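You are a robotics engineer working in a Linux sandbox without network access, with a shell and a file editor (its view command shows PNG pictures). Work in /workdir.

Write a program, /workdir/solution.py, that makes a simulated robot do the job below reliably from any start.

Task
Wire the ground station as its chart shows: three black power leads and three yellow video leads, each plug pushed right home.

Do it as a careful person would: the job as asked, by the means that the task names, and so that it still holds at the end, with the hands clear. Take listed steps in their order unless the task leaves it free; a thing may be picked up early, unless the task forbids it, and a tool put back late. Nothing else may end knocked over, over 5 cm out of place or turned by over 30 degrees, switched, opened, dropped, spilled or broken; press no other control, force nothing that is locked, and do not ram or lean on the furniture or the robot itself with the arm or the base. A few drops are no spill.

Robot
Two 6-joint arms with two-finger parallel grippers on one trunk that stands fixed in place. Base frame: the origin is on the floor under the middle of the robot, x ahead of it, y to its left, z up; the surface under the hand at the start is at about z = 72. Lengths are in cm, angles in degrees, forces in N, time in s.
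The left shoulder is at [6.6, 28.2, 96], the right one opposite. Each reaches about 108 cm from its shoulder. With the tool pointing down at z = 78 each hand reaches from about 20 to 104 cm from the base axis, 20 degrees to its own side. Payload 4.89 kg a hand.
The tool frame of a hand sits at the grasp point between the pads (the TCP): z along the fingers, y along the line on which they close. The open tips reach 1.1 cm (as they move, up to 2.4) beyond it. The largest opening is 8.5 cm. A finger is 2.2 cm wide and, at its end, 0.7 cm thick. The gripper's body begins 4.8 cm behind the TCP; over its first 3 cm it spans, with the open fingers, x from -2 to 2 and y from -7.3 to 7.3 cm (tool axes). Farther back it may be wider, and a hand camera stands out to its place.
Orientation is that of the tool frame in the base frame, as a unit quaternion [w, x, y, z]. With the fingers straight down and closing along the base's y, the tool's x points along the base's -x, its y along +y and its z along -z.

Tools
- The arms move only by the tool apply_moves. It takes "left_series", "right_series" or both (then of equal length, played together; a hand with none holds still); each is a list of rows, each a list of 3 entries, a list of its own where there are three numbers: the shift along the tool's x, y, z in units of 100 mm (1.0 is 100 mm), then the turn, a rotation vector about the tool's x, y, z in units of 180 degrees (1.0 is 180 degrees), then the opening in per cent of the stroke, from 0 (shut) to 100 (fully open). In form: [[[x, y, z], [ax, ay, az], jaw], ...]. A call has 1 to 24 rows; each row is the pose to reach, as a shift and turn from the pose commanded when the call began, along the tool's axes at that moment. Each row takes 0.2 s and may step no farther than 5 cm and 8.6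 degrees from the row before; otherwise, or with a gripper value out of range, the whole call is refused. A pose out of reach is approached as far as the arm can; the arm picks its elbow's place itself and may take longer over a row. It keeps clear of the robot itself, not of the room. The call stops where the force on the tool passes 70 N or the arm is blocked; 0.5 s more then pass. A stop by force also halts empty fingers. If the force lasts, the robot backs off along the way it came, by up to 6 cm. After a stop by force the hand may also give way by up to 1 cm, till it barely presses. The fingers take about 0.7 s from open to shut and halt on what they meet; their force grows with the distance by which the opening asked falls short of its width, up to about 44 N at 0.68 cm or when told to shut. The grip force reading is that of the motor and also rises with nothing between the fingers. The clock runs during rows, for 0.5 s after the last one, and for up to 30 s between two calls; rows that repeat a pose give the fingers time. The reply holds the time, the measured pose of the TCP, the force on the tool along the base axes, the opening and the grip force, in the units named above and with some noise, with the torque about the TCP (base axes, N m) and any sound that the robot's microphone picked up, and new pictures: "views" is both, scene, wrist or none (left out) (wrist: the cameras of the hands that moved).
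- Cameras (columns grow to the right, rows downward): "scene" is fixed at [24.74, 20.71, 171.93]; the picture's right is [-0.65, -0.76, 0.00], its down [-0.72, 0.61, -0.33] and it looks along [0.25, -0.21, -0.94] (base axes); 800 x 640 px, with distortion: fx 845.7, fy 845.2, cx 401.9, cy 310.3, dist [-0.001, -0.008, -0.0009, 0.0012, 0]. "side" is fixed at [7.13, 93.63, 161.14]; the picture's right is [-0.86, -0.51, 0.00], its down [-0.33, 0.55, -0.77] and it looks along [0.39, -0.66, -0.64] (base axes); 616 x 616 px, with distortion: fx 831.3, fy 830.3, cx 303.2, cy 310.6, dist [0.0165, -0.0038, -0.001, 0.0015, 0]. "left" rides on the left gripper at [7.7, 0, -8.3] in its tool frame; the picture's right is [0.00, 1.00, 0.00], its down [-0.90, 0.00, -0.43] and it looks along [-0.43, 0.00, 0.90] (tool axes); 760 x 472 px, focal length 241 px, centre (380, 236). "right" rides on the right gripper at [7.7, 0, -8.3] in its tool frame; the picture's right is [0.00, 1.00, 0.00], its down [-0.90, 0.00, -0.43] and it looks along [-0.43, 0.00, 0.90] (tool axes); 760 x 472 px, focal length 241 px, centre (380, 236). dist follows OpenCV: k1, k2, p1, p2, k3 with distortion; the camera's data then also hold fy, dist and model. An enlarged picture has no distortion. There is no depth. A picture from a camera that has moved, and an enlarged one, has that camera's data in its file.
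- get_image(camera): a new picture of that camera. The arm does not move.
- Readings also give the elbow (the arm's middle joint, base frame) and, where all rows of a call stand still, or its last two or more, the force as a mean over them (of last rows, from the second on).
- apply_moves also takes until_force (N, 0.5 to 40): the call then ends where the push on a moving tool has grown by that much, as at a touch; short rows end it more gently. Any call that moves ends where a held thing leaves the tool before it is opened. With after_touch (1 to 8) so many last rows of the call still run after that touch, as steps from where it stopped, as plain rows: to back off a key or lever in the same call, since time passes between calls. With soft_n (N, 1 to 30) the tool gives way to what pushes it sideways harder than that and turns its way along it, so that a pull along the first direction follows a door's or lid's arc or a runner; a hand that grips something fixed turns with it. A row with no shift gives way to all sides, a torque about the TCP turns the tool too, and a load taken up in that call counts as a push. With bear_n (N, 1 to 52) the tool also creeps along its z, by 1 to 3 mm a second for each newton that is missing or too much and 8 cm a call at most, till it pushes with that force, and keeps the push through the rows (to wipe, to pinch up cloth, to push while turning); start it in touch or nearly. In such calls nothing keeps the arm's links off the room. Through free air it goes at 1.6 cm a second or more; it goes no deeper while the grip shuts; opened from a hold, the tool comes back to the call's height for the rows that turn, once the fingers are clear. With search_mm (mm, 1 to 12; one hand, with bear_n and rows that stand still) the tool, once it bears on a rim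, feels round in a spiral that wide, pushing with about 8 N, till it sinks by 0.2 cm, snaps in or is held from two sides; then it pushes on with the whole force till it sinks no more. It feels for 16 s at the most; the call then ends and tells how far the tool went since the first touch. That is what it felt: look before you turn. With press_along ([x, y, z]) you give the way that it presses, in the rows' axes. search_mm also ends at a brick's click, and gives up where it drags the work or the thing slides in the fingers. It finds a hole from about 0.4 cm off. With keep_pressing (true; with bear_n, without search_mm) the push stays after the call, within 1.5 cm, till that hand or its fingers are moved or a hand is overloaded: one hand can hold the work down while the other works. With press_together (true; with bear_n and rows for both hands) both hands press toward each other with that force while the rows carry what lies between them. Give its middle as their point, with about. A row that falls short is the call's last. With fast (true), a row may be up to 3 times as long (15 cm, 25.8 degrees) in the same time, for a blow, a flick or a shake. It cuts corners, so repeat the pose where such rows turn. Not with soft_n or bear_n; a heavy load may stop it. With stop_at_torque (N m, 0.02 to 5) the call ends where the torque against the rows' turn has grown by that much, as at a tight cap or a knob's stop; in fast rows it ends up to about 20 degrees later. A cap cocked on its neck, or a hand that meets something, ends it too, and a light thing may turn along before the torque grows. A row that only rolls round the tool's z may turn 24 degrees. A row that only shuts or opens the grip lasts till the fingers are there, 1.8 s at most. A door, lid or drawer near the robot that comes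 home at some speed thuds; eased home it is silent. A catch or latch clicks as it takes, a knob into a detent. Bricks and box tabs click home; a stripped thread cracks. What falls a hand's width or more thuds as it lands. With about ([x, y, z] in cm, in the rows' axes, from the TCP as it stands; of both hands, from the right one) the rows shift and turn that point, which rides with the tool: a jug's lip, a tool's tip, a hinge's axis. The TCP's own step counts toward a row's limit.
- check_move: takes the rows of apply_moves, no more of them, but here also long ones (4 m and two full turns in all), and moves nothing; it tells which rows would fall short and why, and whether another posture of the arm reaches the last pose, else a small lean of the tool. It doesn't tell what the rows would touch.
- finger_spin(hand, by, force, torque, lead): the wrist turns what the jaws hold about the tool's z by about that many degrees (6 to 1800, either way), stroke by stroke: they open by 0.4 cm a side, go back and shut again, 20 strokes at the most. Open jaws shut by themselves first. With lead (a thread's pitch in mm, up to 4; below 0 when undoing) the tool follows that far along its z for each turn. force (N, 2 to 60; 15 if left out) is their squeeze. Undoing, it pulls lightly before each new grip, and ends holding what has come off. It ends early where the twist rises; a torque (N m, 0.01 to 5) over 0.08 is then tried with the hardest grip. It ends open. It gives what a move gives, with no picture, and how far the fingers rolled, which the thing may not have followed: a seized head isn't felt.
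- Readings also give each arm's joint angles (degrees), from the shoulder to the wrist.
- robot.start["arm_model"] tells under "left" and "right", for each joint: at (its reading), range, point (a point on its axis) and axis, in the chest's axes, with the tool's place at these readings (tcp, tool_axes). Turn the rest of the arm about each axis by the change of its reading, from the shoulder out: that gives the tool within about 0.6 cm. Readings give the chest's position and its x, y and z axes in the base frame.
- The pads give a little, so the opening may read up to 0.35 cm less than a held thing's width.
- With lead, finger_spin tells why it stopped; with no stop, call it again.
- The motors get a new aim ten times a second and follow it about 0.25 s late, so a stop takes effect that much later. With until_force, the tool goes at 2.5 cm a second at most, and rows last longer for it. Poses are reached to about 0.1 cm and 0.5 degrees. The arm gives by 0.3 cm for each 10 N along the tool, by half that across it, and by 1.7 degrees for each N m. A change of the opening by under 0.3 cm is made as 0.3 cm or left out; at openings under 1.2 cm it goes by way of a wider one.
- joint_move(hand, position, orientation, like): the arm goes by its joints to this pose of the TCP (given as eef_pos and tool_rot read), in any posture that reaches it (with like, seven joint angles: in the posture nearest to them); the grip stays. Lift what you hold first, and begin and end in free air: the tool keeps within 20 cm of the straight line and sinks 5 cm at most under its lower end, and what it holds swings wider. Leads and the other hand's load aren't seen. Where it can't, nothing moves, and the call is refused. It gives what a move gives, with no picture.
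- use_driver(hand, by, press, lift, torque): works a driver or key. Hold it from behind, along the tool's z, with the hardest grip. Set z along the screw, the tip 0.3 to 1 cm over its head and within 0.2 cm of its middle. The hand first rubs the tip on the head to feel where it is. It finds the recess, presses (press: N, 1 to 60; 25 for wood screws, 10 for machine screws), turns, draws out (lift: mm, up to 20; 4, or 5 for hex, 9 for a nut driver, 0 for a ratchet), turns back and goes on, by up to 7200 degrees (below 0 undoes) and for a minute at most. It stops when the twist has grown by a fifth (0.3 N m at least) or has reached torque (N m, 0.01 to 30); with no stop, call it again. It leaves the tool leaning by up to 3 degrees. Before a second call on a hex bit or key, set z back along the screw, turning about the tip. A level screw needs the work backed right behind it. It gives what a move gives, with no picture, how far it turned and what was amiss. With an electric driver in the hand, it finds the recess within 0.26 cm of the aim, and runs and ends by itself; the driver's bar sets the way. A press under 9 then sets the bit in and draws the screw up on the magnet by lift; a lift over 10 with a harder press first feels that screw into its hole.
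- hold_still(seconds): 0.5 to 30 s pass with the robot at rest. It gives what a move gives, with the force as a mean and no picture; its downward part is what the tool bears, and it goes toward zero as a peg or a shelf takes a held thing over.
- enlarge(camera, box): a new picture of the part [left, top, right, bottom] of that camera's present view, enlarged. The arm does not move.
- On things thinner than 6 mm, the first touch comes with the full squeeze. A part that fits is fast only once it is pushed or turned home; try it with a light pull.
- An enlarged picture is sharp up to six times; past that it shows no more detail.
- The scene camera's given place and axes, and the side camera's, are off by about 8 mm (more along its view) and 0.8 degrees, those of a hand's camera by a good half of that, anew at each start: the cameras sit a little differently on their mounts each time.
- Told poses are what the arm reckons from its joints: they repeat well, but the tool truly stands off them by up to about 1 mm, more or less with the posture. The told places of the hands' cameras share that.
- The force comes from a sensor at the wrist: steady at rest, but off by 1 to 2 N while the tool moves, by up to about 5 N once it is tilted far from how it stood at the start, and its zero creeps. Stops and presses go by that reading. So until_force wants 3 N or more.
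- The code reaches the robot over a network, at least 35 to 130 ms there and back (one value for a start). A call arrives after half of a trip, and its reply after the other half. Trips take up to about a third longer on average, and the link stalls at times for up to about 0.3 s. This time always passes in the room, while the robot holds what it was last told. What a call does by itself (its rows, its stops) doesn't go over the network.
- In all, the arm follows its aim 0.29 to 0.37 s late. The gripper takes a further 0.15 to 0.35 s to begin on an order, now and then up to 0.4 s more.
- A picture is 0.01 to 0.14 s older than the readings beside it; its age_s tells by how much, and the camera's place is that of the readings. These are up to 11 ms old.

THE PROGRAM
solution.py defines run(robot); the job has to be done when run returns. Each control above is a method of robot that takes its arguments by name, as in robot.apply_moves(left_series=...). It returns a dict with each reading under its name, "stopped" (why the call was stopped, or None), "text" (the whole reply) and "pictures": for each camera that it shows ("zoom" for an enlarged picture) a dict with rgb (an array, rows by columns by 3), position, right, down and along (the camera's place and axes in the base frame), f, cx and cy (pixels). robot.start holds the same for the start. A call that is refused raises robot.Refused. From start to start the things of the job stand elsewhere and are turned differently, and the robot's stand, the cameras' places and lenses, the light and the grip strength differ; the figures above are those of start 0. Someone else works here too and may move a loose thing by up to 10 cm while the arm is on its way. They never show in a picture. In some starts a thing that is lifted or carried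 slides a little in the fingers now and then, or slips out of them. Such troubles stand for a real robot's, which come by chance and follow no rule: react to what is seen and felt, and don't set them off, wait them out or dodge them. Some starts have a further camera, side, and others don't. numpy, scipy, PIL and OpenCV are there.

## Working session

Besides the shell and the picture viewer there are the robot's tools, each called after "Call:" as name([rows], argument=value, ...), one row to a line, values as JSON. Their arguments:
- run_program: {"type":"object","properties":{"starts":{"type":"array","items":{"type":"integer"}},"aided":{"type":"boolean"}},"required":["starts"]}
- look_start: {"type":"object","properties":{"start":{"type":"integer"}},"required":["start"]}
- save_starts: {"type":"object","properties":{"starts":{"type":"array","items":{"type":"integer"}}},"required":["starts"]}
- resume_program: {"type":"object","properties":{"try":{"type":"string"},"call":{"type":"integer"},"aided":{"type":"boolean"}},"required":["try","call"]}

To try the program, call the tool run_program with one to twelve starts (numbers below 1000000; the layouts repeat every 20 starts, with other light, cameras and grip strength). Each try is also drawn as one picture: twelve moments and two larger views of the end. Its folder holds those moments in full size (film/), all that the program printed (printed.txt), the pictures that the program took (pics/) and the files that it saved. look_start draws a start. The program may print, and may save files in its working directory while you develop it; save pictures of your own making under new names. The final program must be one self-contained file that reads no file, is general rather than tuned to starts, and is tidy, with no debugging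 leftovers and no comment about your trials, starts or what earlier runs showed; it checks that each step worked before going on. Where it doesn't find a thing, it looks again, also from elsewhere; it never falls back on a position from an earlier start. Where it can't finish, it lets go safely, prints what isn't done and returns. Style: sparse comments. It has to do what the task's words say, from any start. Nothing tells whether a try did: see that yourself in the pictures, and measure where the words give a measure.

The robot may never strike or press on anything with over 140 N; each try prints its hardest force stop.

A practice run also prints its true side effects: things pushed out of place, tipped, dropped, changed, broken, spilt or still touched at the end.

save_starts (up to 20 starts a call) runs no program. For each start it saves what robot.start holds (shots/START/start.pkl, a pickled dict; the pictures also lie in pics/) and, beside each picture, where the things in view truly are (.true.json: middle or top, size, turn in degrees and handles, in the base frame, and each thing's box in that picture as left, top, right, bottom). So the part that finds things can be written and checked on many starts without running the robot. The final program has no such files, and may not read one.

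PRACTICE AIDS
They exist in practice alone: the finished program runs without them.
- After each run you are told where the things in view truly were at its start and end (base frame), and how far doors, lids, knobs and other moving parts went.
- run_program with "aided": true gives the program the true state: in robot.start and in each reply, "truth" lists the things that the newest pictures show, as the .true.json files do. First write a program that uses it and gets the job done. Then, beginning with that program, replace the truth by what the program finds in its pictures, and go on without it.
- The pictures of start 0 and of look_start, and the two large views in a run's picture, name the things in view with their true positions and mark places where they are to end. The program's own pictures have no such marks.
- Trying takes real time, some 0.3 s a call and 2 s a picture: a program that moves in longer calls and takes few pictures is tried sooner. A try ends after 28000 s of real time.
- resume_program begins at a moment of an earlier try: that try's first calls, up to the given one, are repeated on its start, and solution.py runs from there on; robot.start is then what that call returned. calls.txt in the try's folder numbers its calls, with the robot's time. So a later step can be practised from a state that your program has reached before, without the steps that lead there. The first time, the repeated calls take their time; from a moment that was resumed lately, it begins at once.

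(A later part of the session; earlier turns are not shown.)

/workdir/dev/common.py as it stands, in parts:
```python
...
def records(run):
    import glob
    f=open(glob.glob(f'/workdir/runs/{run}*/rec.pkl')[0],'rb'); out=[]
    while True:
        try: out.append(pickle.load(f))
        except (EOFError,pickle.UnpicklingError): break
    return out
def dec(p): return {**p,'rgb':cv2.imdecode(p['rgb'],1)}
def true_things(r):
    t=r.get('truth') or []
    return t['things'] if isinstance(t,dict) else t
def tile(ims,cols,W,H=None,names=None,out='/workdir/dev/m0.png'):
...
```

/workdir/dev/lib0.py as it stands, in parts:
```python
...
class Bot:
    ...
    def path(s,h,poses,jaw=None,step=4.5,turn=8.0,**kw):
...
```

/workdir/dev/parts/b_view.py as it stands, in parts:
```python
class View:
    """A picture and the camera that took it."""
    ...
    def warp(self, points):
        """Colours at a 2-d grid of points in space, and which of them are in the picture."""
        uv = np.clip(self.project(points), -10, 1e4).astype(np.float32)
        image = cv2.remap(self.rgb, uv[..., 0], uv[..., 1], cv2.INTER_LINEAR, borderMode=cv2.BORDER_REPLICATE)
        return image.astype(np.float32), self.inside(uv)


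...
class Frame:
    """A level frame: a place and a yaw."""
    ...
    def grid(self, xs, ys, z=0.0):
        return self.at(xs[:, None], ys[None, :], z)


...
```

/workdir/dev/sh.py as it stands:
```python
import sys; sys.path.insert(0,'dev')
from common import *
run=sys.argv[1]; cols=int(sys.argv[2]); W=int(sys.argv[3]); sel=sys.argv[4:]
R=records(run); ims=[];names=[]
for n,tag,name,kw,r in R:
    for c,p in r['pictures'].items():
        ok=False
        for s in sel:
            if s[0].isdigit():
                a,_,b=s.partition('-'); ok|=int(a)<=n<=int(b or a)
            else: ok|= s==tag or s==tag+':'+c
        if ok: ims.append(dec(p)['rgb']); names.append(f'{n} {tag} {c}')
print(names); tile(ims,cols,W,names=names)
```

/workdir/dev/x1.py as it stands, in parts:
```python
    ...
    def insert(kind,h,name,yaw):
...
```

View /workdir/runs/010_start1/film.png

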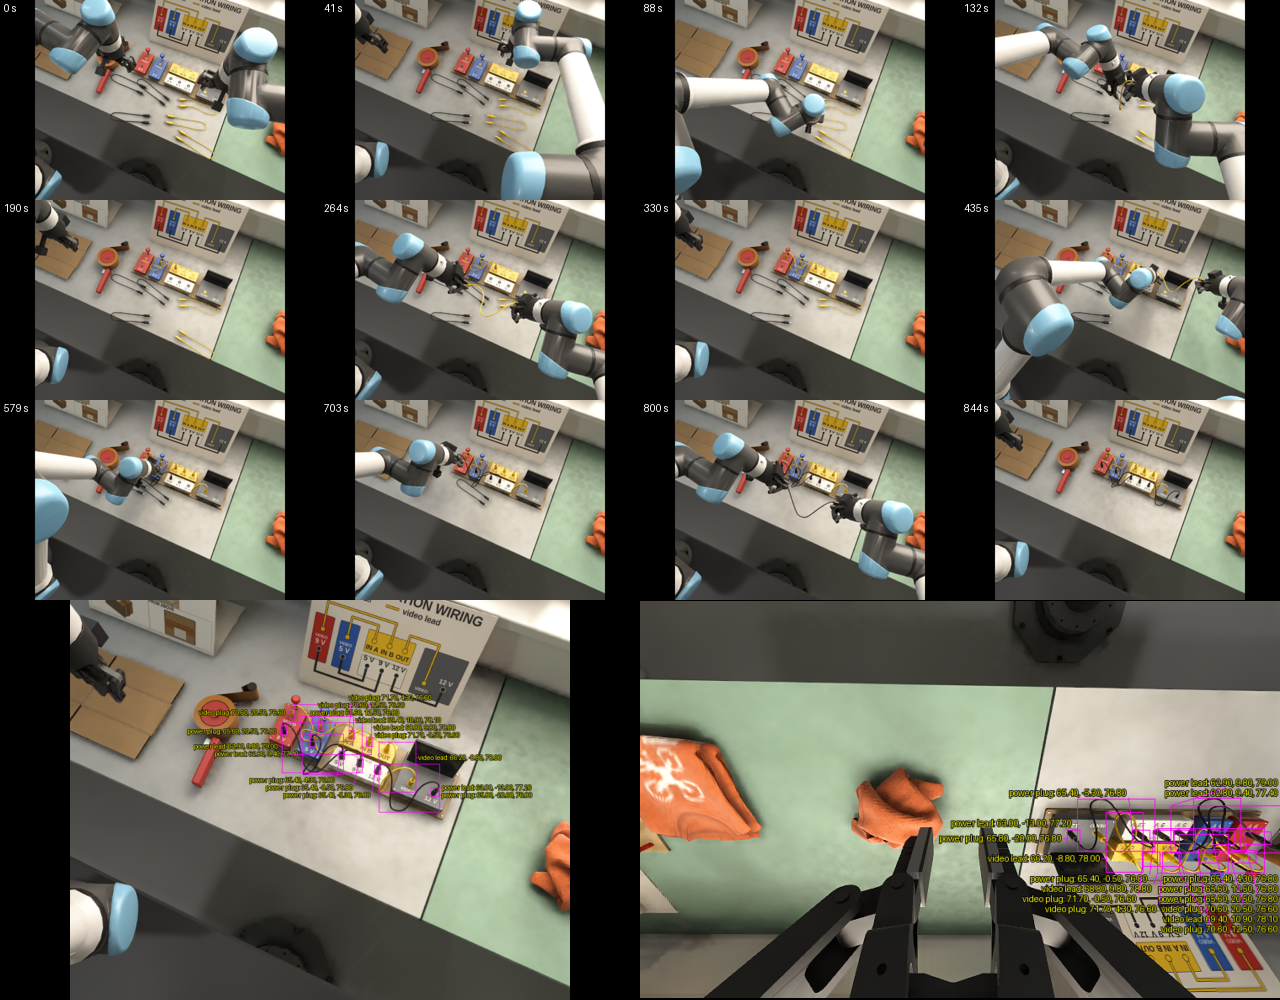

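```bash
cd /workdir; cat runs/010_start0/log.txt | sed 's/the [a-z]* tool went since the first touch/went/; s/| stopped in row 3 ([a-z]* hand)//; s/it sank and bears again, or is held from two sides/sank/' | cut -c1-170
```

```text
  13 t=   27 r=  21 survey left (12, 9, 10, 12, 10, 10) [60.45 -0.55 75.52] 0.15 0.07
  27 t=   58 r=  43 survey right (12, 10, 11, 12, 9, 8) [60.34 -0.42 75.54] -0.01 0.06
  29 t=   68 r=  48 LEAD video blue VIDEO IN A
  32 t=   78 r=  53 table ((0.93, 0.93, [-10.01 -2.23]), (0.91, 0.93, [-16.99 -4.73]), (0.89, 0.92, [-13.65 -5.16]), (0.88, 0.96, [-25.08 -0.47]), (0.85, 0.95, [-21.70 -0
  35 t=   86 r=  57 table ((0.92, 0.98, [-13.67 -5.11]), (0.73, 0.98, [-10.02 -2.18]), (0.58, 0.98, [-6.69 -1.63]))
  39 t=   93 r=  60 picked left [50.44 -2.76 72.72] 1.23
  49 t=  116 r=  84 hanging right [-13.27 -2.71 -0.91] [0.00 0.03 -1.00] (0.97, 0.17, 0.98)
  51 t=  119 r=  87 close [0.03 0.13 0.11] [0.23] [0.14 0.24 0.17] 0.39
  54 t=  122 r=  90 grasp right [-0.53 0.10 -0.91] 0.99 1.20
  65 t=  141 r= 113 hanging left [-15.99 1.98 2.32] [-0.09 -0.13 -0.99] (0.94, 0.84, 0.91)
  67 t=  143 r= 116 close [-0.00 0.02 0.04] [0.97] [-0.01 -0.03 0.02] 0.97
  70 t=  146 r= 118 grasp left [0.01 -0.06 0.02] 0.97 1.20
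  75 t=  156 r= 135 grasp right [-0.51 0.11 -0.88] 0.98 1.20
  75 t=  156 r= 135 socket IN A [0.01 0.01 0.00]
  77 t=  160 r= 140    [seat] went: [0.0, 0.01, -0.53] : sank
  77 t=  160 r= 140 pushed [0.10 0.06 0.52]  
  80 t=  163 r= 144 grasp right [-0.51 0.13 -0.88] 0.98 1.20
  80 t=  163 r= 144 socket IN A [-0.03 -0.00 0.00]
  82 t=  167 r= 149    [seat] went: [0.01, 0.03, -0.58] : sank
  82 t=  167 r= 149 pushed [0.11 0.09 0.53]  
  85 t=  169 r= 153 grasp right [-0.52 0.15 -0.90] 0.98 1.20
  85 t=  169 r= 153 socket IN A [0.01 0.03 0.00]
  87 t=  178 r= 163    [seat] went: [-0.07, -0.03, -0.3] : sank
  87 t=  178 r= 163 pushed [0.09 0.05 0.55]  
  88 t=  179 r= 164 TROUBLE the plug did not go into IN A
 122 t=  249 r= 235 TROUBLE the hanging plug could not be taken
 126 t=  260 r= 241 table ((0.87, 0.96, [-25.08 -0.45]), (0.84, 0.92, [-13.63 -5.14]), (0.51, 0.85, [-21.74 -0.30]), (0.48, 0.73, [-17.03 -4.68]), (0.43, 0.93, [-11.81 2.
 129 t=  269 r= 245 table ((0.71, 0.98, [-25.16 -0.43]), (0.61, 0.92, [-21.79 -0.26]))
 133 t=  276 r= 248 picked left [35.30 -1.05 72.72] 1.23
 143 t=  299 r= 272 hanging right [-13.36 -3.13 0.01] [-0.02 0.03 -1.00] (0.79, 0.75, 1.00)
 145 t=  302 r= 275 close [-0.05 0.11 -0.04] [0.72] [0.01 0.00 0.00] 0.72
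 148 t=  305 r= 279 grasp right [0.00 0.07 0.01] 0.45 1.23
 159 t=  323 r= 300 hanging left [-16.31 2.37 1.37] [-0.04 -0.17 -0.98] (0.94, 0.72, 0.84)
 161 t=  326 r= 302 close [-0.09 -0.08 0.01] [0.96] [-0.00 -0.00 0.00] 0.96
 164 t=  329 r= 305 grasp left [0.02 -0.08 0.04] 0.97 1.23
 169 t=  339 r= 320 grasp right [0.03 0.08 0.06] 0.99 1.23
 169 t=  339 r= 320 socket IN A [0.01 0.02 0.00]
 171 t=  344 r= 327    [seat] went: [-0.08, -0.01, -1.11] | heard: snap : sank
 171 t=  344 r= 327 pushed [0.14 0.02 -0.13] snap 
 179 t=  361 r= 344 grasp left [0.05 -0.06 0.09] 0.73 1.23
 179 t=  361 r= 344 socket blue VIDEO [0.02 0.00 0.00]
 181 t=  367 r= 353    [seat] went: [-0.08, 0.06, -1.44] | heard: snap : sank
 181 t=  367 r= 353 pushed [0.15 -0.01 -0.51] snap 
 187 t=  377 r= 363 LEAD video red VIDEO IN B
 190 t=  387 r= 368 table ((0.85, 0.93, [-13.61 -5.14]), (0.52, 0.75, [-17.03 -4.69]), (0.46, 0.93, [-11.79 2.14]), (0.35, 0.50, [-16.49 -2.90]), (0.32, 0.83, [-15.06 -1.
 193 t=  397 r= 373 table ((0.66, 0.98, [-13.68 -5.11]), (0.43, 0.72, [-17.09 -4.46]), (0.31, 0.93, [-15.20 -1.86]))
 197 t=  403 r= 377 picked left [46.79 -5.70 72.72] 1.23
 207 t=  426 r= 402 hanging right [-13.61 -3.32 -0.19] [0.03 0.05 -1.00] (0.78, 0.64, 0.99)
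 209 t=  429 r= 404 close [-0.08 0.01 -0.16] [0.74] [0.03 0.06 0.05] 0.75
 212 t=  432 r= 407 grasp right [-0.03 0.09 -0.05] 0.49 1.23
 223 t=  451 r= 429 hanging left [-12.24 2.55 1.21] [-0.13 0.10 -0.99] (0.83, 0.98, 0.96)
 225 t=  454 r= 432 close [-0.03 -0.02 0.01] [0.25] [-0.22 -0.08 -0.00] 0.95
 228 t=  457 r= 436 grasp left [0.03 -0.06 0.05] 0.97 1.23
 233 t=  467 r= 450 grasp right [-0.01 0.12 -0.01] 0.99 1.23
 233 t=  467 r= 450 socket IN B [-0.03 0.01 0.00]
 235 t=  473 r= 459    [seat] went: [-0.01, 0.02, -1.77] | heard: snap : sank
 235 t=  473 r= 459 pushed [0.17 0.08 -0.45] snap 
 243 t=  489 r= 473 grasp left [0.05 -0.07 0.09] 0.92 1.23
 243 t=  489 r= 473 socket red VIDEO [0.09 -0.00 0.00]
 245 t=  495 r= 480    [seat] went: [-0.13, 0.06, -1.56] | heard: snap : sank
 245 t=  495 r= 480 pushed [0.01 0.03 -0.15] snap 
 250 t=  503 r= 486 LEAD video OUT monitor VIDEO
 253 t=  513 r= 491 table ((0.61, 0.82, [-15.32 -1.70]), (0.44, 0.93, [-11.88 2.17]), (0.08, 0.48, [-12.48 0.86]))
 257 t=  527 r= 498 table ((0.48, 0.98, [-11.88 2.15]), (0.46, 0.94, [-15.33 -1.74]))
 261 t=  534 r= 503 picked left [45.12 -2.33 72.72] 1.23
 293 t=  605 r= 570 TROUBLE the hanging plug could not be taken
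 297 t=  616 r= 575 table ((0.94, 0.94, [-16.40 -2.33]), (0.69, 0.92, [-8.24 3.98]), (0.35, 0.50, [-6.38 4.24]))
 301 t=  630 r= 581 table ((0.73, 0.98, [-16.41 -2.32]))
 305 t=  637 r= 584 picked left [44.05 -2.92 72.72] 1.23
 337 t=  708 r= 644 TROUBLE the hanging plug could not be taken
 341 t=  719 r= 649 table ((-0.00, 0.79, [-11.27 4.14]), (-0.44, 0.76, [-12.95 4.50]), (-0.49, 0.50, [-12.83 2.45]))
 343 t=  723 r= 652 table ((0.05, 0.79, [-11.22 4.14]), (-0.12, 0.48, [-12.75 1.47]), (-0.55, 0.52, [-13.05 3.10]), (-0.60, 0.57, [-13.01 4.33]))
 346 t=  730 r= 656 table ((0.47, 0.56, [-10.28 3.34]), (-0.06, 0.57, [-11.30 4.13]), (-0.08, 0.64, [-12.97 4.42]))
 349 t=  739 r= 661 table ((0.05, 0.50, [-11.92 6.56]), (-0.02, 0.70, [-11.16 4.27]), (-0.18, 0.55, [-11.79 5.42]), (-0.51, 0.66, [-12.97 3.55]))
 353 t=  753 r= 667 table ((0.07, 0.86, [-11.29 4.07]), (-0.41, 0.87, [-12.89 4.48]))
 353 t=  753 r= 667 TROUBLE the plug is not where it was seen
 359 t=  773 r= 675 table ((-0.01, 0.77, [-11.24 4.13]), (-0.29, 0.46, [-11.93 1.71]), (-0.44, 0.75, [-12.95 4.43]), (-0.58, 0.47, [-12.83 2.55]))
 361 t=  777 r= 678 table ((-0.15, 0.49, [-12.74 1.50]), (-0.21, 0.79, [-11.18 4.09]), (-0.58, 0.60, [-12.97 4.37]))
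 364 t=  784 r= 682 table ((0.25, 0.58, [-10.34 3.38]), (0.07, 0.45, [-12.79 5.74]), (-0.02, 0.60, [-11.29 4.11]), (-0.08, 0.63, [-12.96 4.41]))
 367 t=  793 r= 687 table ((-0.04, 0.69, [-11.17 4.23]), (-0.55, 0.65, [-12.97 3.57]), (-1.15, 0.46, [-4.58 7.09]))
 371 t=  806 r= 693 table ((0.08, 0.87, [-11.28 4.10]), (-0.42, 0.85, [-12.88 4.51]))
 371 t=  806 r= 693 TROUBLE the plug is not where it was seen
 377 t=  827 r= 702 table ((-0.26, 0.49, [-11.92 1.70]), (-0.27, 0.77, [-11.25 4.13]), (-0.43, 0.76, [-12.93 4.47]), (-0.53, 0.50, [-12.81 2.48]))
 379 t=  830 r= 705 table ((-0.10, 0.50, [-12.77 1.51]), (-0.19, 0.80, [-11.22 4.11]), (-0.59, 0.59, [-13.00 4.37]))
 382 t=  837 r= 709 table ((-0.02, 0.57, [-11.29 4.12]), (-0.04, 0.65, [-12.98 4.39]), (-0.11, 0.51, [-10.42 3.29]))
 385 t=  847 r= 714 table ((0.03, 0.52, [-11.92 6.59]), (-0.27, 0.70, [-11.16 4.21]), (-0.52, 0.66, [-12.98 3.57]))
 388 t=  855 r= 718 table ((-0.09, 0.90, [-11.24 4.14]), (-0.39, 0.83, [-12.94 4.32]))
 388 t=  855 r= 718 TROUBLE the plug is not where it was seen
 392 t=  865 r= 723 table ((-0.25, 0.77, [-11.25 4.16]), (-0.29, 0.46, [-11.95 1.72]), (-0.43, 0.75, [-12.93 4.49]), (-0.48, 0.49, [-12.81 2.42]))
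 394 t=  869 r= 726 table ((-0.09, 0.51, [-12.78 1.49]), (-0.20, 0.79, [-11.23 4.09]), (-0.60, 0.59, [-12.98 4.36]))
 397 t=  876 r= 729 table ((0.03, 0.68, [-12.96 4.39]), (-0.02, 0.57, [-10.27 3.34]), (-0.09, 0.50, [-12.81 5.88]), (-0.25, 0.49, [-12.97 3.14]), (-0.29, 0.57, [-11.28 4.
 400 t=  886 r= 734 table ((0.00, 0.73, [-11.16 4.27]), (-0.15, 0.50, [-12.98 2.20]), (-0.20, 0.52, [-11.77 5.30]), (-0.51, 0.68, [-12.99 4.05]), (-1.21, 0.46, [-4.56 7.0
 403 t=  894 r= 738 table ((-0.09, 0.91, [-11.24 4.15]), (-0.61, 0.86, [-12.91 4.42]))
 406 t=  900 r= 741    [pick] stopped in row 6 (left hand): the force on the tool changed by as much as was asked; the commanded pose now li
 406 t=  900 r= 741 TROUBLE something lies under the fingers
 410 t=  910 r= 747 table ((-0.23, 0.81, [-11.21 4.12]), (-0.29, 0.46, [-11.85 1.66]), (-0.44, 0.49, [-12.80 2.26]), (-0.72, 0.77, [-12.94 4.43]))
 412 t=  914 r= 750 table ((-0.07, 0.46, [-12.79 1.47]), (-0.20, 0.79, [-11.13 4.18]), (-0.22, 0.47, [-11.60 5.24]), (-0.88, 0.58, [-12.97 4.32]))
 415 t=  920 r= 753 table ((-0.06, 0.46, [-11.91 2.79]), (-0.29, 0.58, [-11.29 4.22]), (-0.49, 0.47, [-12.87 5.45]), (-0.61, 0.64, [-12.98 4.29]))
 418 t=  930 r= 758 table ((-0.01, 0.71, [-11.13 4.32]), (-0.07, 0.51, [-12.96 2.18]), (-0.14, 0.49, [-6.11 7.56]), (-0.30, 0.49, [-12.12 6.55]), (-0.42, 0.55, [-11.78 5.
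 422 t=  945 r= 765 table ((-0.27, 0.88, [-11.21 4.11]), (-0.39, 0.61, [-11.74 5.08]), (-0.58, 0.93, [-12.90 4.41]))
 425 t=  949 r= 768    [pick] stopped in row 5 (right hand): the force on the tool changed by as much as was asked; the commanded pose now l
 425 t=  949 r= 768 TROUBLE something lies under the fingers
 431 t=  971 r= 779 table ((-0.17, 0.47, [-12.75 1.75]), (-0.69, 0.83, [-11.12 4.18]), (-0.82, 0.70, [-12.94 4.26]))
 433 t=  974 r= 781 table ((0.16, 0.52, [-12.72 1.45]), (-0.36, 0.79, [-11.07 4.26]), (-0.42, 0.53, [-11.65 5.31]), (-0.81, 0.68, [-12.94 4.23]))
 436 t=  981 r= 785 table ((-0.37, 0.46, [-12.81 2.30]), (-0.83, 0.67, [-12.98 4.20]), (-1.10, 0.55, [-11.04 3.94]))
 439 t=  991 r= 790 table ((-0.21, 0.57, [-12.07 6.53]), (-0.24, 0.72, [-11.06 4.42]), (-0.71, 0.74, [-13.00 4.02]), (-1.28, 0.47, [-4.60 6.64]))
 443 t= 1005 r= 797 table ((-0.33, 0.87, [-11.15 4.15]), (-0.66, 0.88, [-12.88 4.27]))
 443 t= 1005 r= 797 TROUBLE the plug is not where it was seen
 449 t= 1026 r= 808 table ((-0.45, 0.48, [-11.89 1.20]), (-0.71, 0.82, [-11.11 4.20]), (-0.82, 0.70, [-12.93 4.28]))
 451 t= 1029 r= 810 table ((-0.07, 0.52, [-12.78 1.45]), (-0.15, 0.45, [-11.79 0.69]), (-0.38, 0.78, [-11.08 4.27]), (-0.47, 0.51, [-11.58 5.26]), (-0.81, 0.68, [-12.96 4
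 454 t= 1036 r= 814 table ((-0.37, 0.54, [-10.18 3.20]), (-0.59, 0.46, [-12.81 2.28]), (-0.84, 0.65, [-12.96 4.20]), (-1.11, 0.54, [-11.01 3.98]))
 457 t= 1046 r= 820 table ((-0.20, 0.75, [-11.08 4.44]), (-0.23, 0.55, [-12.06 6.54]), (-0.33, 0.47, [-12.94 2.16]), (-0.71, 0.75, [-12.99 3.95]))
 461 t= 1060 r= 826 table ((-0.24, 0.51, [-11.82 5.14]), (-0.34, 0.86, [-11.16 4.15]), (-0.65, 0.89, [-12.88 4.26]))
 461 t= 1060 r= 826 TROUBLE the plug is not where it was seen
 467 t= 1081 r= 838 table ((-0.65, 0.47, [-12.77 1.72]), (-0.69, 0.83, [-11.11 4.19]), (-0.82, 0.72, [-12.92 4.27]))
 469 t= 1084 r= 840 table ((-0.33, 0.48, [-12.75 1.43]), (-0.37, 0.79, [-11.05 4.27]), (-0.46, 0.50, [-11.55 5.28]), (-0.82, 0.66, [-12.93 4.23]))
 472 t= 1091 r= 843 table ((-0.37, 0.51, [-10.20 3.21]), (-0.83, 0.47, [-12.80 2.23]), (-0.86, 0.65, [-12.97 4.22]), (-1.09, 0.54, [-11.04 3.96]))
 475 t= 1101 r= 848 table ((0.03, 0.46, [-7.43 7.28]), (-0.23, 0.71, [-11.06 4.41]), (-0.27, 0.53, [-12.00 6.52]), (-0.75, 0.72, [-12.97 4.01]), (-1.19, 0.51, [-4.52 6.65
 477 t= 1106 r= 851 table ((-0.27, 0.93, [-11.15 4.25]), (-0.74, 0.48, [-2.69 8.19]), (-1.09, 0.53, [-3.59 9.91]))
 477 t= 1106 r= 851 TROUBLE the plug is not where it was seen
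 481 t= 1115 r= 856 LEAD power blue 5 V hub 5 V
 484 t= 1124 r= 861 table ((0.91, 0.91, [-24.34 16.65]), (0.90, 0.90, [-17.09 2.26]), (0.65, 0.86, [-21.25 16.04]), (0.57, 0.82, [-8.41 6.66]), (-0.07, 0.64, [-14.03 2.85
 487 t= 1134 r= 865 table ((0.64, 0.89, [-24.35 16.65]), (0.32, 0.45, [-20.71 18.94]), (0.22, 0.47, [-20.74 16.27]), (0.14, 0.45, [-21.13 17.65]))
 491 t= 1140 r= 869 picked right [35.99 16.23 72.74] 1.23
 501 t= 1164 r= 893 hanging left [-13.42 2.85 -0.64] [-0.04 -0.06 -1.00] (0.83, 0.23, 0.98)
 503 t= 1167 r= 897 close [0.05 0.02 -0.01] [0.43] [0.25 -0.38 0.28] 0.51
 511 t= 1178 r= 906 hanging left [-13.40 3.01 0.30] [-0.02 -0.09 -1.00] (0.91, 0.96, 0.97)
 513 t= 1181 r= 909 close [0.15 -0.01 0.10] [0.80] [-0.02 -0.01 0.00] 0.80
 516 t= 1184 r= 912 grasp left [0.00 -0.09 0.01] 0.99 1.23
 527 t= 1203 r= 932 hanging right [-16.15 -2.25 1.35] [-0.09 0.13 -0.99] (0.97, 0.55, 0.79)
 529 t= 1205 r= 935 close [-0.10 0.03 0.00] [0.89] [0.00 0.01 0.01] 0.88
 532 t= 1208 r= 938 grasp right [-0.02 0.10 -0.03] 0.99 1.20
 537 t= 1218 r= 954 grasp right [-0.01 0.11 -0.03] 0.94 1.20
 537 t= 1218 r= 954 socket hub 5 V [0.01 0.03 0.00]
 539 t= 1224 r= 963    [seat] went: [-0.05, 0.03, -0.77] | heard: snap : sank
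 539 t= 1224 r= 963 pushed [0.11 0.02 -0.10] snap 
 547 t= 1241 r= 979 grasp left [0.04 -0.07 0.08] 0.97 1.23
 547 t= 1241 r= 979 socket blue 5 V [0.02 0.01 0.00]
 549 t= 1246 r= 987    [seat] went: [-0.21, 0.0, -0.63] | heard: snap : sank
 549 t= 1246 r= 987 pushed [0.04 -0.01 0.10] snap 
 555 t= 1256 r= 994 LEAD power red 9 V hub 9 V
 558 t= 1266 r= 999 table ((0.89, 0.89, [-17.07 2.26]), (0.81, 0.81, [-8.40 6.67]), (0.31, 0.50, [-8.45 7.94]), (0.05, 0.77, [-13.92 2.89]), (-1.06, 0.45, [-4.85 7.91]), 
 561 t= 1276 r=1004 table ((0.63, 0.88, [-17.09 2.23]), (0.46, 0.46, [-17.93 5.08]), (-0.01, 0.50, [-14.34 5.79]), (-0.11, 0.62, [-14.05 2.81]))
 565 t= 1283 r=1007 picked right [43.25 1.81 72.74] 1.23
 575 t= 1306 r=1031 hanging left [-12.92 2.94 0.19] [-0.02 -0.07 -1.00] (0.98, 0.98, 0.98)
 577 t= 1309 r=1034 close [0.01 -0.00 -0.01] [0.80] [-0.04 -0.03 0.01] 0.81
 580 t= 1312 r=1036 grasp left [-0.00 -0.09 -0.00] 0.99 1.23
 591 t= 1331 r=1057 hanging right [-16.22 -2.23 1.34] [-0.07 0.12 -0.99] (0.98, 0.98, 0.94)
 593 t= 1334 r=1060 close [-0.03 0.01 0.03] [0.86] [-0.01 0.01 0.00] 0.86
 596 t= 1336 r=1062 grasp right [-0.01 0.07 -0.02] 0.99 1.23
 601 t= 1346 r=1077 grasp right [0.02 0.08 0.04] 0.92 1.23
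 601 t= 1346 r=1077 socket hub 9 V [-0.00 -0.00 0.00]
 603 t= 1352 r=1084    [seat] went: [-0.02, 0.0, -0.81] | heard: snap : sank
 603 t= 1352 r=1084 pushed [0.14 0.03 -0.16] snap 
 611 t= 1368 r=1098 grasp left [-0.00 -0.08 -0.00] 0.99 1.23
 611 t= 1368 r=1098 socket red 9 V [0.07 -0.01 0.00]
 613 t= 1374 r=1105    [seat] went: [-0.1, 0.03, -1.15] | heard: snap : sank
 613 t= 1374 r=1105 pushed [0.11 -0.02 -0.39] snap 
 618 t= 1382 r=1111 LEAD power hub 12 V monitor 12 V
 621 t= 1392 r=1116 table ((0.81, 0.81, [-8.41 6.67]), (0.30, 0.48, [-8.46 7.93]), (0.06, 0.48, [-7.61 11.10]), (-0.56, 0.46, [-4.53 21.91]), (-0.93, 0.46, [-6.44 11.42])
 624 t= 1400 r=1120 table ((0.60, 0.85, [-8.41 6.60]), (0.37, 0.49, [-8.33 8.57]), (-0.62, 0.65, [-5.60 5.75]), (-1.19, 0.52, [-4.56 8.73]))
 628 t= 1406 r=1126 picked right [51.93 6.18 72.74] 1.23
 638 t= 1430 r=1155 hanging left [-13.23 2.70 -0.92] [0.06 -0.08 -1.00] (0.97, 0.19, 0.96)
 640 t= 1433 r=1159 close [-0.05 0.09 -0.21] [0.61] [0.28 -0.47 0.40] 0.87
 648 t= 1444 r=1168 hanging left [-13.47 3.23 0.07] [0.07 -0.10 -0.99] (0.99, 0.99, 0.99)
 650 t= 1448 r=1170 close [-0.04 -0.02 0.01] [0.79] [-0.02 -0.01 -0.00] 0.80
 653 t= 1450 r=1173 grasp left [-0.00 -0.07 -0.01] 0.99 1.23
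 664 t= 1469 r=1195 hanging right [-16.13 -3.02 1.43] [-0.19 0.02 -0.98] (0.98, 0.98, 0.95)
 666 t= 1472 r=1198 close [-0.02 0.03 -0.07] [0.53] [0.24 0.08 0.06] 0.97
 669 t= 1474 r=1201 grasp right [-0.10 0.04 -0.17] 0.97 1.23
 674 t= 1484 r=1216 grasp left [0.02 -0.07 0.04] 0.95 1.23
 674 t= 1484 r=1216 socket hub 12 V [-0.02 -0.00 0.00]
 676 t= 1491 r=1225    [seat] went: [-0.06, -0.01, -0.79] | heard: snap : sank
 676 t= 1491 r=1225 pushed [0.14 -0.02 -0.13] snap 
 684 t= 1507 r=1243 grasp right [-0.09 0.05 -0.15] 0.91 1.23
 684 t= 1507 r=1243 socket monitor 12 V [-0.02 0.02 0.00]
 686 t= 1518 r=1256    [seat] went: [-0.48, -0.11, -1.55] | heard: snap : sank
 686 t= 1518 r=1256 pushed [-0.23 -0.09 -0.27] snap 
```

```bash
cd /workdir; python dev/sh.py 010_start0 4 400 44-54 90-121 262-292 | cut -c1-900; python - <<'E'
import sys; sys.path.insert(0,'dev')
from common import *
R=records('010_start0')
last=None
for n,tag,name,kw,r in R:
    if n>545:
        t=[(t['centre'],t['tilt']) for t in true_things(r) if t['name']=='power plug' and abs(t['centre'][1]-12.5)<.6 and abs(t['centre'][0]-60.5)<1]
        if t and t!=last: print(n,tag,name,t); last=t
    if 546<=n<=552: print('   ',n,name,r.get('left_eef_pos'),r.get('left_force'),r.get('left_mean force'))
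E
```

```text
['45 watch zoom', '47 watch zoom', '49 watch zoom', '51 take zoom', '54 take zoom', '96 watch zoom', '98 watch zoom', '100 watch zoom', '103 watch zoom', '105 watch zoom', '107 watch zoom', '110 watch zoom', '112 watch zoom', '114 watch zoom', '267 watch zoom', '269 watch zoom', '271 watch zoom', '274 watch zoom', '276 watch zoom', '278 watch zoom', '281 watch zoom', '283 watch zoom', '285 watch zoom']
546 seat apply_moves [([60.6, 12.5, 78.9], 0)]
    546 apply_moves [59.74, 12.71, 80.73] [-1.4, 0.1, 0.2] None
    547 enlarge None None None
548 seat apply_moves [([60.6, 12.5, 77.9], 1)]
    548 apply_moves [59.76, 12.71, 79.75] [-1.4, -0.1, -0.4] None
549 seat apply_moves [([60.5, 12.5, 77.0], 3)]
    549 apply_moves [59.58, 12.73, 78.78] [-1.7, -0.1, 3.2] [-2.59, -0.21, 11.3]
550 release apply_moves [([60.5, 12.5, 77.2], 3)]
    550 apply_moves [59.67, 12.71, 78.71] [-1.6, 0.0, -0.2] [-1.45, -0.23, 1.06]
    551 apply_moves [56.72, 13.34, 83.31] [-1.5, -0.5, -0.1] None
    552 enlarge None None None
```

View /workdir/dev/m0.png

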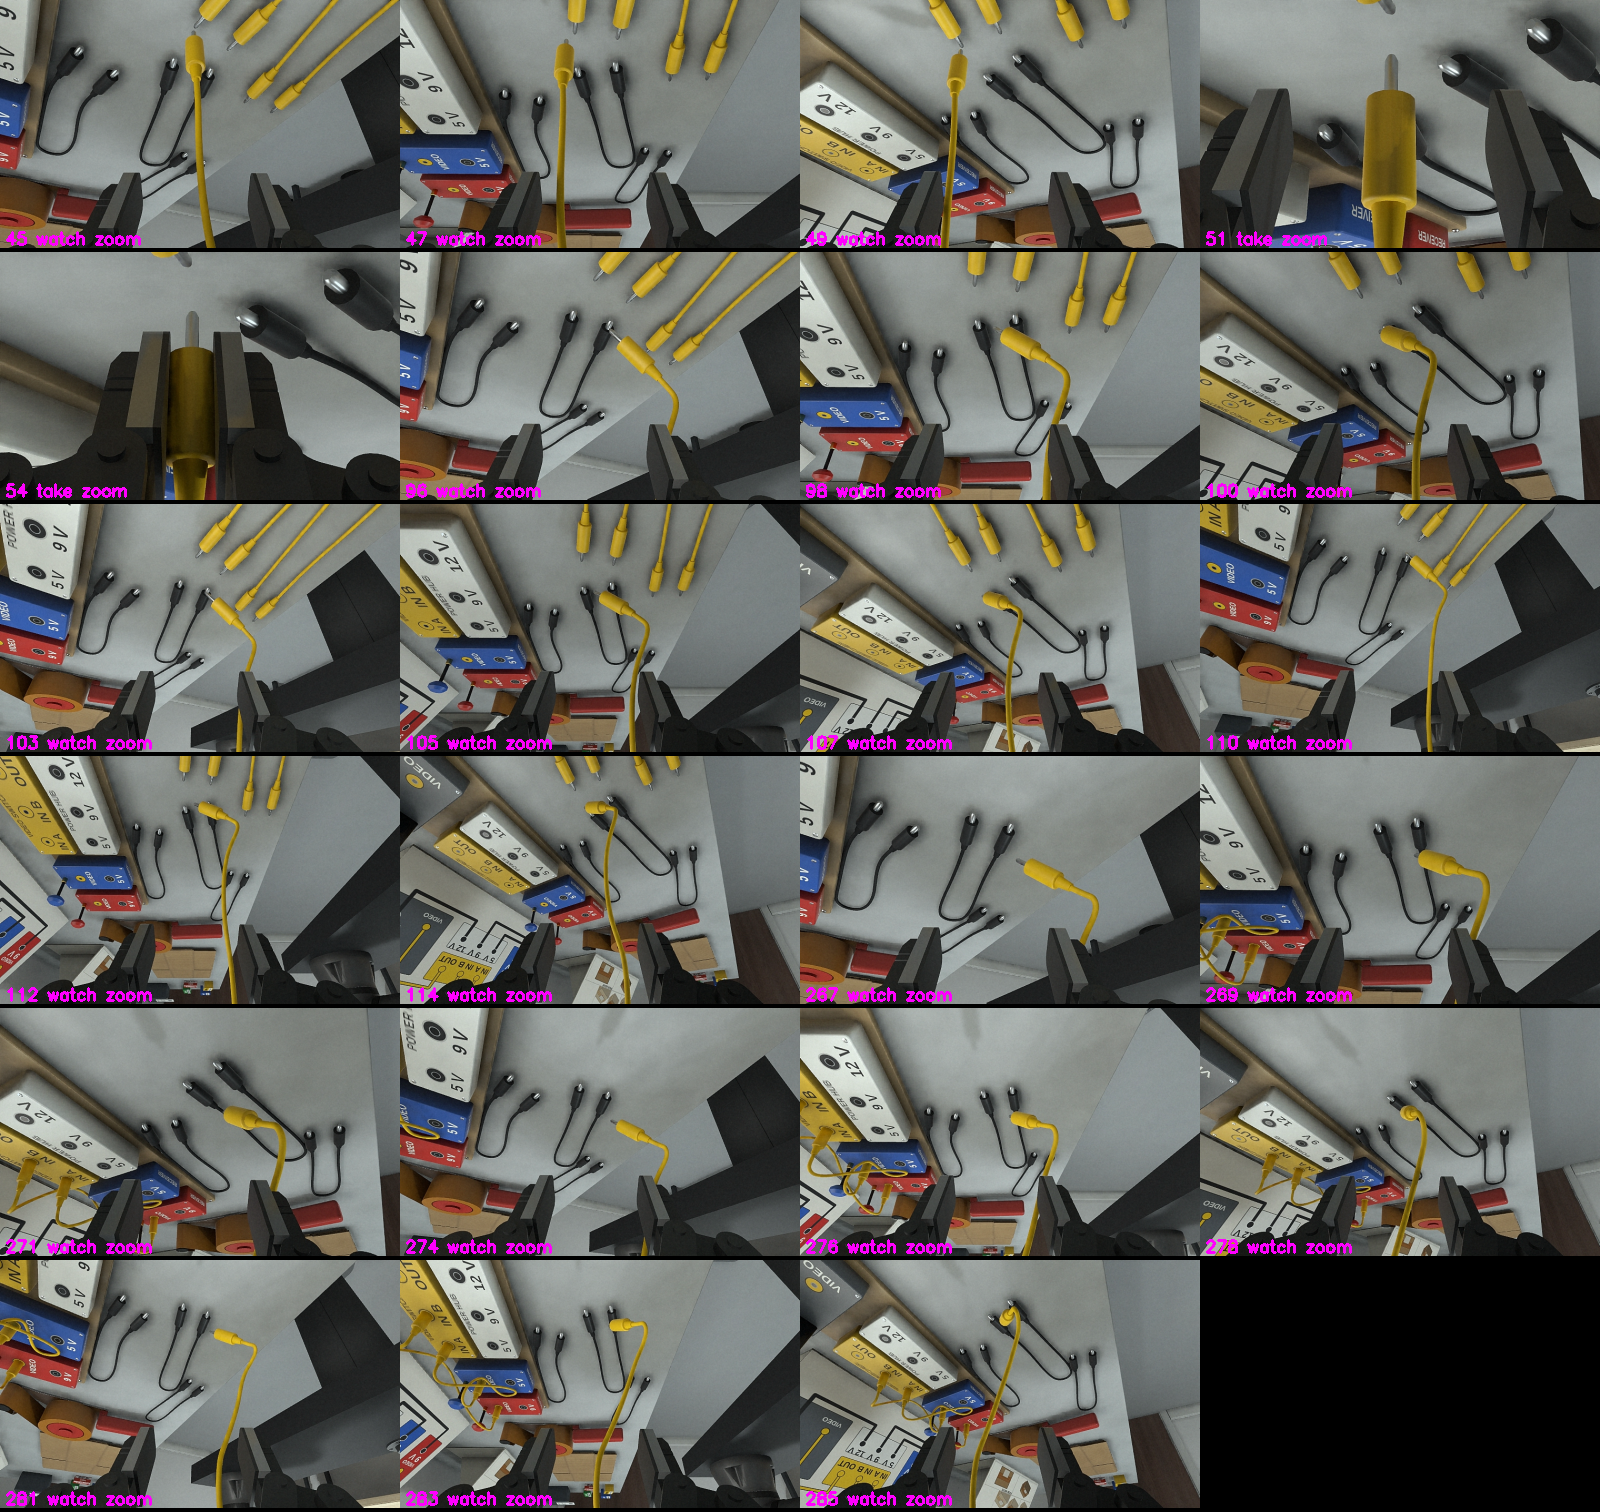

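```bash
cd /workdir; python - <<'E'
import sys; sys.path.insert(0,'dev')
from common import *
np.set_printoptions(linewidth=200,suppress=True,precision=1)
R=records('010_start0')
for n,tag,name,kw,r in R:
    if 52<=n<=97 and 'left_force' in r:
        L=[t for t in true_things(r) if t['name']=='video lead' and t['centre'][2]>75]
        P=[(t['centre'],t['tilt']) for t in true_things(r) if t['name']=='video plug' and t['centre'][2]>74]
        print(n,tag,r['left_force'],r['right_force'],P)
        if n in(56,57,93,95) and L: print(np.array(L[0]['corners']).T)
E
python dev/sh.py 010_start0 3 520 547 552 554 243-248 | cut -c1-900
```

```text
52 take [-0.9, 0.1, -1.0] [-1.6, -1.3, 0.9] []
53 take [-1.0, 0.2, -0.7] [-1.7, -1.5, 1.0] []
55 side_by_side [-0.4, -0.3, -1.0] [-0.7, -0.8, 0.6] []
56 retake [-0.4, 0.3, -0.3] [-1.1, -1.7, 0.0] []
[[ 43.6  46.4  46.6  44.2]
 [ -0.2  -2.8  -2.7   1.6]
 [ 98.7  85.9  84.6 108.5]]
57 release [-0.1, 0.1, -0.4] [-1.2, -1.8, -0.1] []
[[ 42.2  45.2  45.7  43.7]
 [  1.4  -0.7   0.8   1.9]
 [ 97.8 109.1  84.4 105.8]]
58 release [-0.6, -0.5, -1.5] [-1.3, -1.6, 0.0] []
59 watch [-0.2, 0.2, -0.7] [-1.3, -1.5, -0.2] []
60 watch [-0.3, 0.1, -0.8] [-1.3, -1.4, -0.3] []
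62 watch [-0.1, 0.2, -1.2] [-1.2, -1.4, -0.1] []
64 watch [-0.6, -0.1, -0.8] [-1.3, -1.3, -0.1] []
66 take [-1.2, -0.1, -1.7] [-1.1, -1.4, -0.2] []
68 take [-0.2, 0.6, -1.5] [-1.1, -1.6, -0.2] []
69 take [-0.3, 0.9, -1.7] [-1.3, -1.5, -0.3] []
71 side_by_side [-0.2, -0.2, -2.5] [-1.6, -1.2, 1.0] []
72 advance [-1.2, -0.2, -1.4] [-1.4, -1.8, -1.0] []
73 seat [-1.5, -0.6, -1.3] [-1.6, -1.4, -0.4] []
74 seat [-1.1, -0.6, -1.5] [-1.3, -1.6, -0.2] []
76 seat [-1.6, -0.6, -1.4] [-1.5, -1.4, -0.3] []
77 seat [-1.1, -0.7, -1.3] [-1.2, -1.9, 1.7] []
78 seat [-1.0, -1.0, -1.6] [-1.2, -1.3, -1.0] []
79 seat [-0.7, -1.1, -1.5] [-1.4, -1.8, -0.7] []
81 seat [-0.7, -1.1, -1.6] [-1.7, -1.5, 0.1] []
82 seat [-0.7, -0.4, -1.2] [-1.7, -2.4, 2.1] []
83 seat [-0.7, -0.8, -1.5] [-0.8, -0.5, -1.5] []
84 seat [-0.5, -0.6, -1.3] [-1.5, -1.7, -1.2] []
86 seat [-0.5, -1.0, -1.3] [-1.7, -0.9, -0.5] []
87 seat [-0.6, -0.9, -1.3] [-1.3, -1.1, 1.3] []
88 seat [-0.1, -0.7, -1.4] [-1.6, -1.1, -1.7] []
89 wire [-0.4, -0.9, -1.2] [-1.6, -0.8, -1.7] []
90 side_by_side [-1.0, 0.5, -1.7] [-0.4, -1.6, -0.3] []
91 retake [-0.4, 0.2, -2.1] [-0.7, -1.7, 0.8] []
92 release [-0.2, 0.0, -2.1] [-0.9, -1.5, 0.5] []
93 release [-0.4, 0.1, -1.8] [-0.7, -1.5, 0.7] []
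[[ 41.6  41.6  45.2  45.2]
 [ -4.   -4.   -0.3  -0.3]
 [ 82.3  82.3 107.9 107.9]]
94 watch [-0.6, 0.1, -1.7] [0.5, -0.8, 1.2] []
95 watch [-0.4, 0.2, -1.7] [0.5, -0.7, 1.3] []
[[ 41.3  41.3  45.2  45.2]
 [ -3.8  -3.8  -0.4  -0.3]
 [ 82.3  82.3 108.4 107.9]]
97 watch [-0.4, 0.2, -1.9] [-0.7, -1.2, 1.1] []
['243 seat zoom', '248 seat zoom', '547 seat zoom', '552 seat zoom']
```

View /workdir/dev/m0.png

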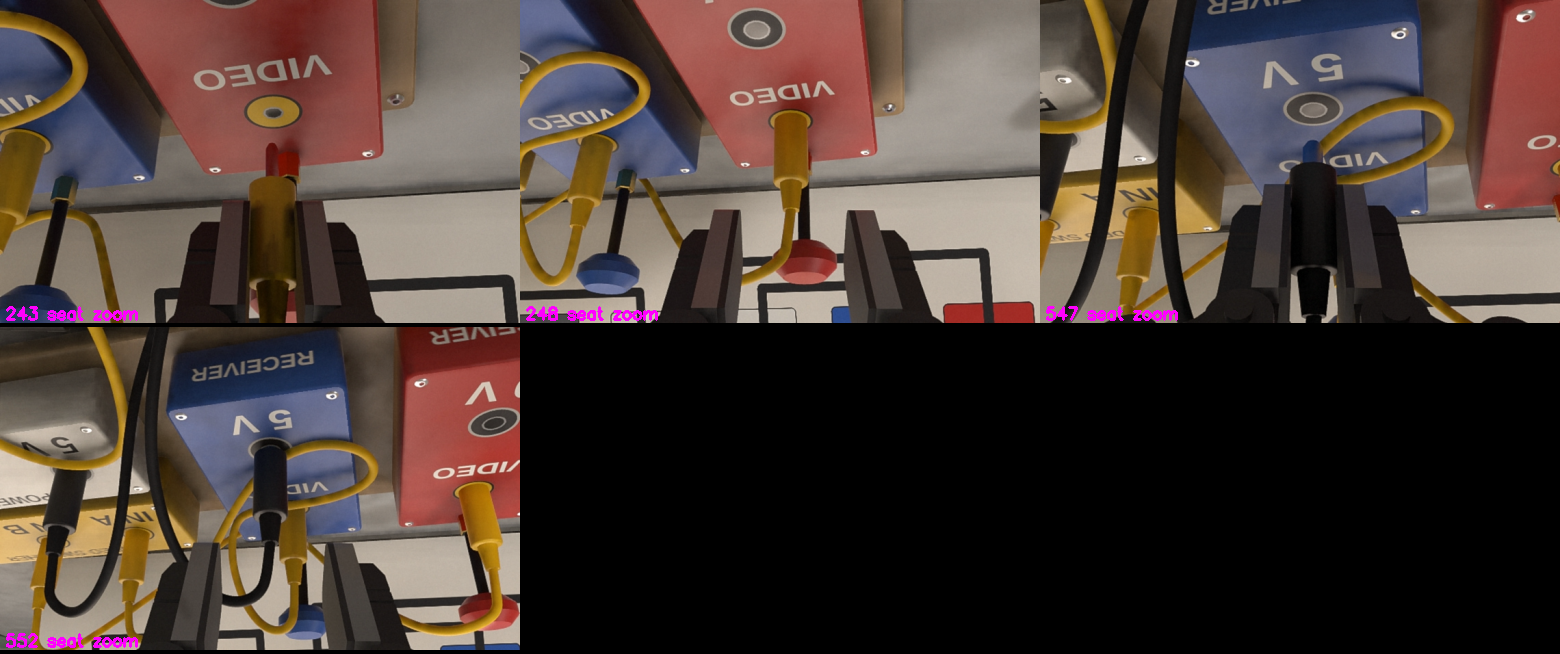

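```bash
cd /workdir; cat > dev/fin.py <<'E'
import sys; sys.path.insert(0,'dev')
from common import *
exec(''.join(open('dev/parts/'+f).read() for f in('a_head.py','b_view.py')))
ims=[];names=[]
for run in sys.argv[2:]:
    R=records(run); cal=[r[3] for r in R if r[2]=='note:cal'][0]; B=Frame(*cal['boards']['left'])
    S=[(n,r) for n,tag,name,kw,r in R if 'scene' in r['pictures'] and n>0 and tag in('','done')]
    for k in eval(sys.argv[1]):
        if k>=len(S): continue
        n,r=S[k]; v=View(dec(r['pictures']['scene']))
        ims.append(v.warp(B.grid(np.arange(18,-14,-.08),np.arange(32,-30,-.08),1))[0]); names.append(f'{run} {n}')
tile(ims,2,775,400,names=names)
E
python dev/fin.py "[0,2,5]" 010_start0 010_start1 006
```

```text
(no output)
```

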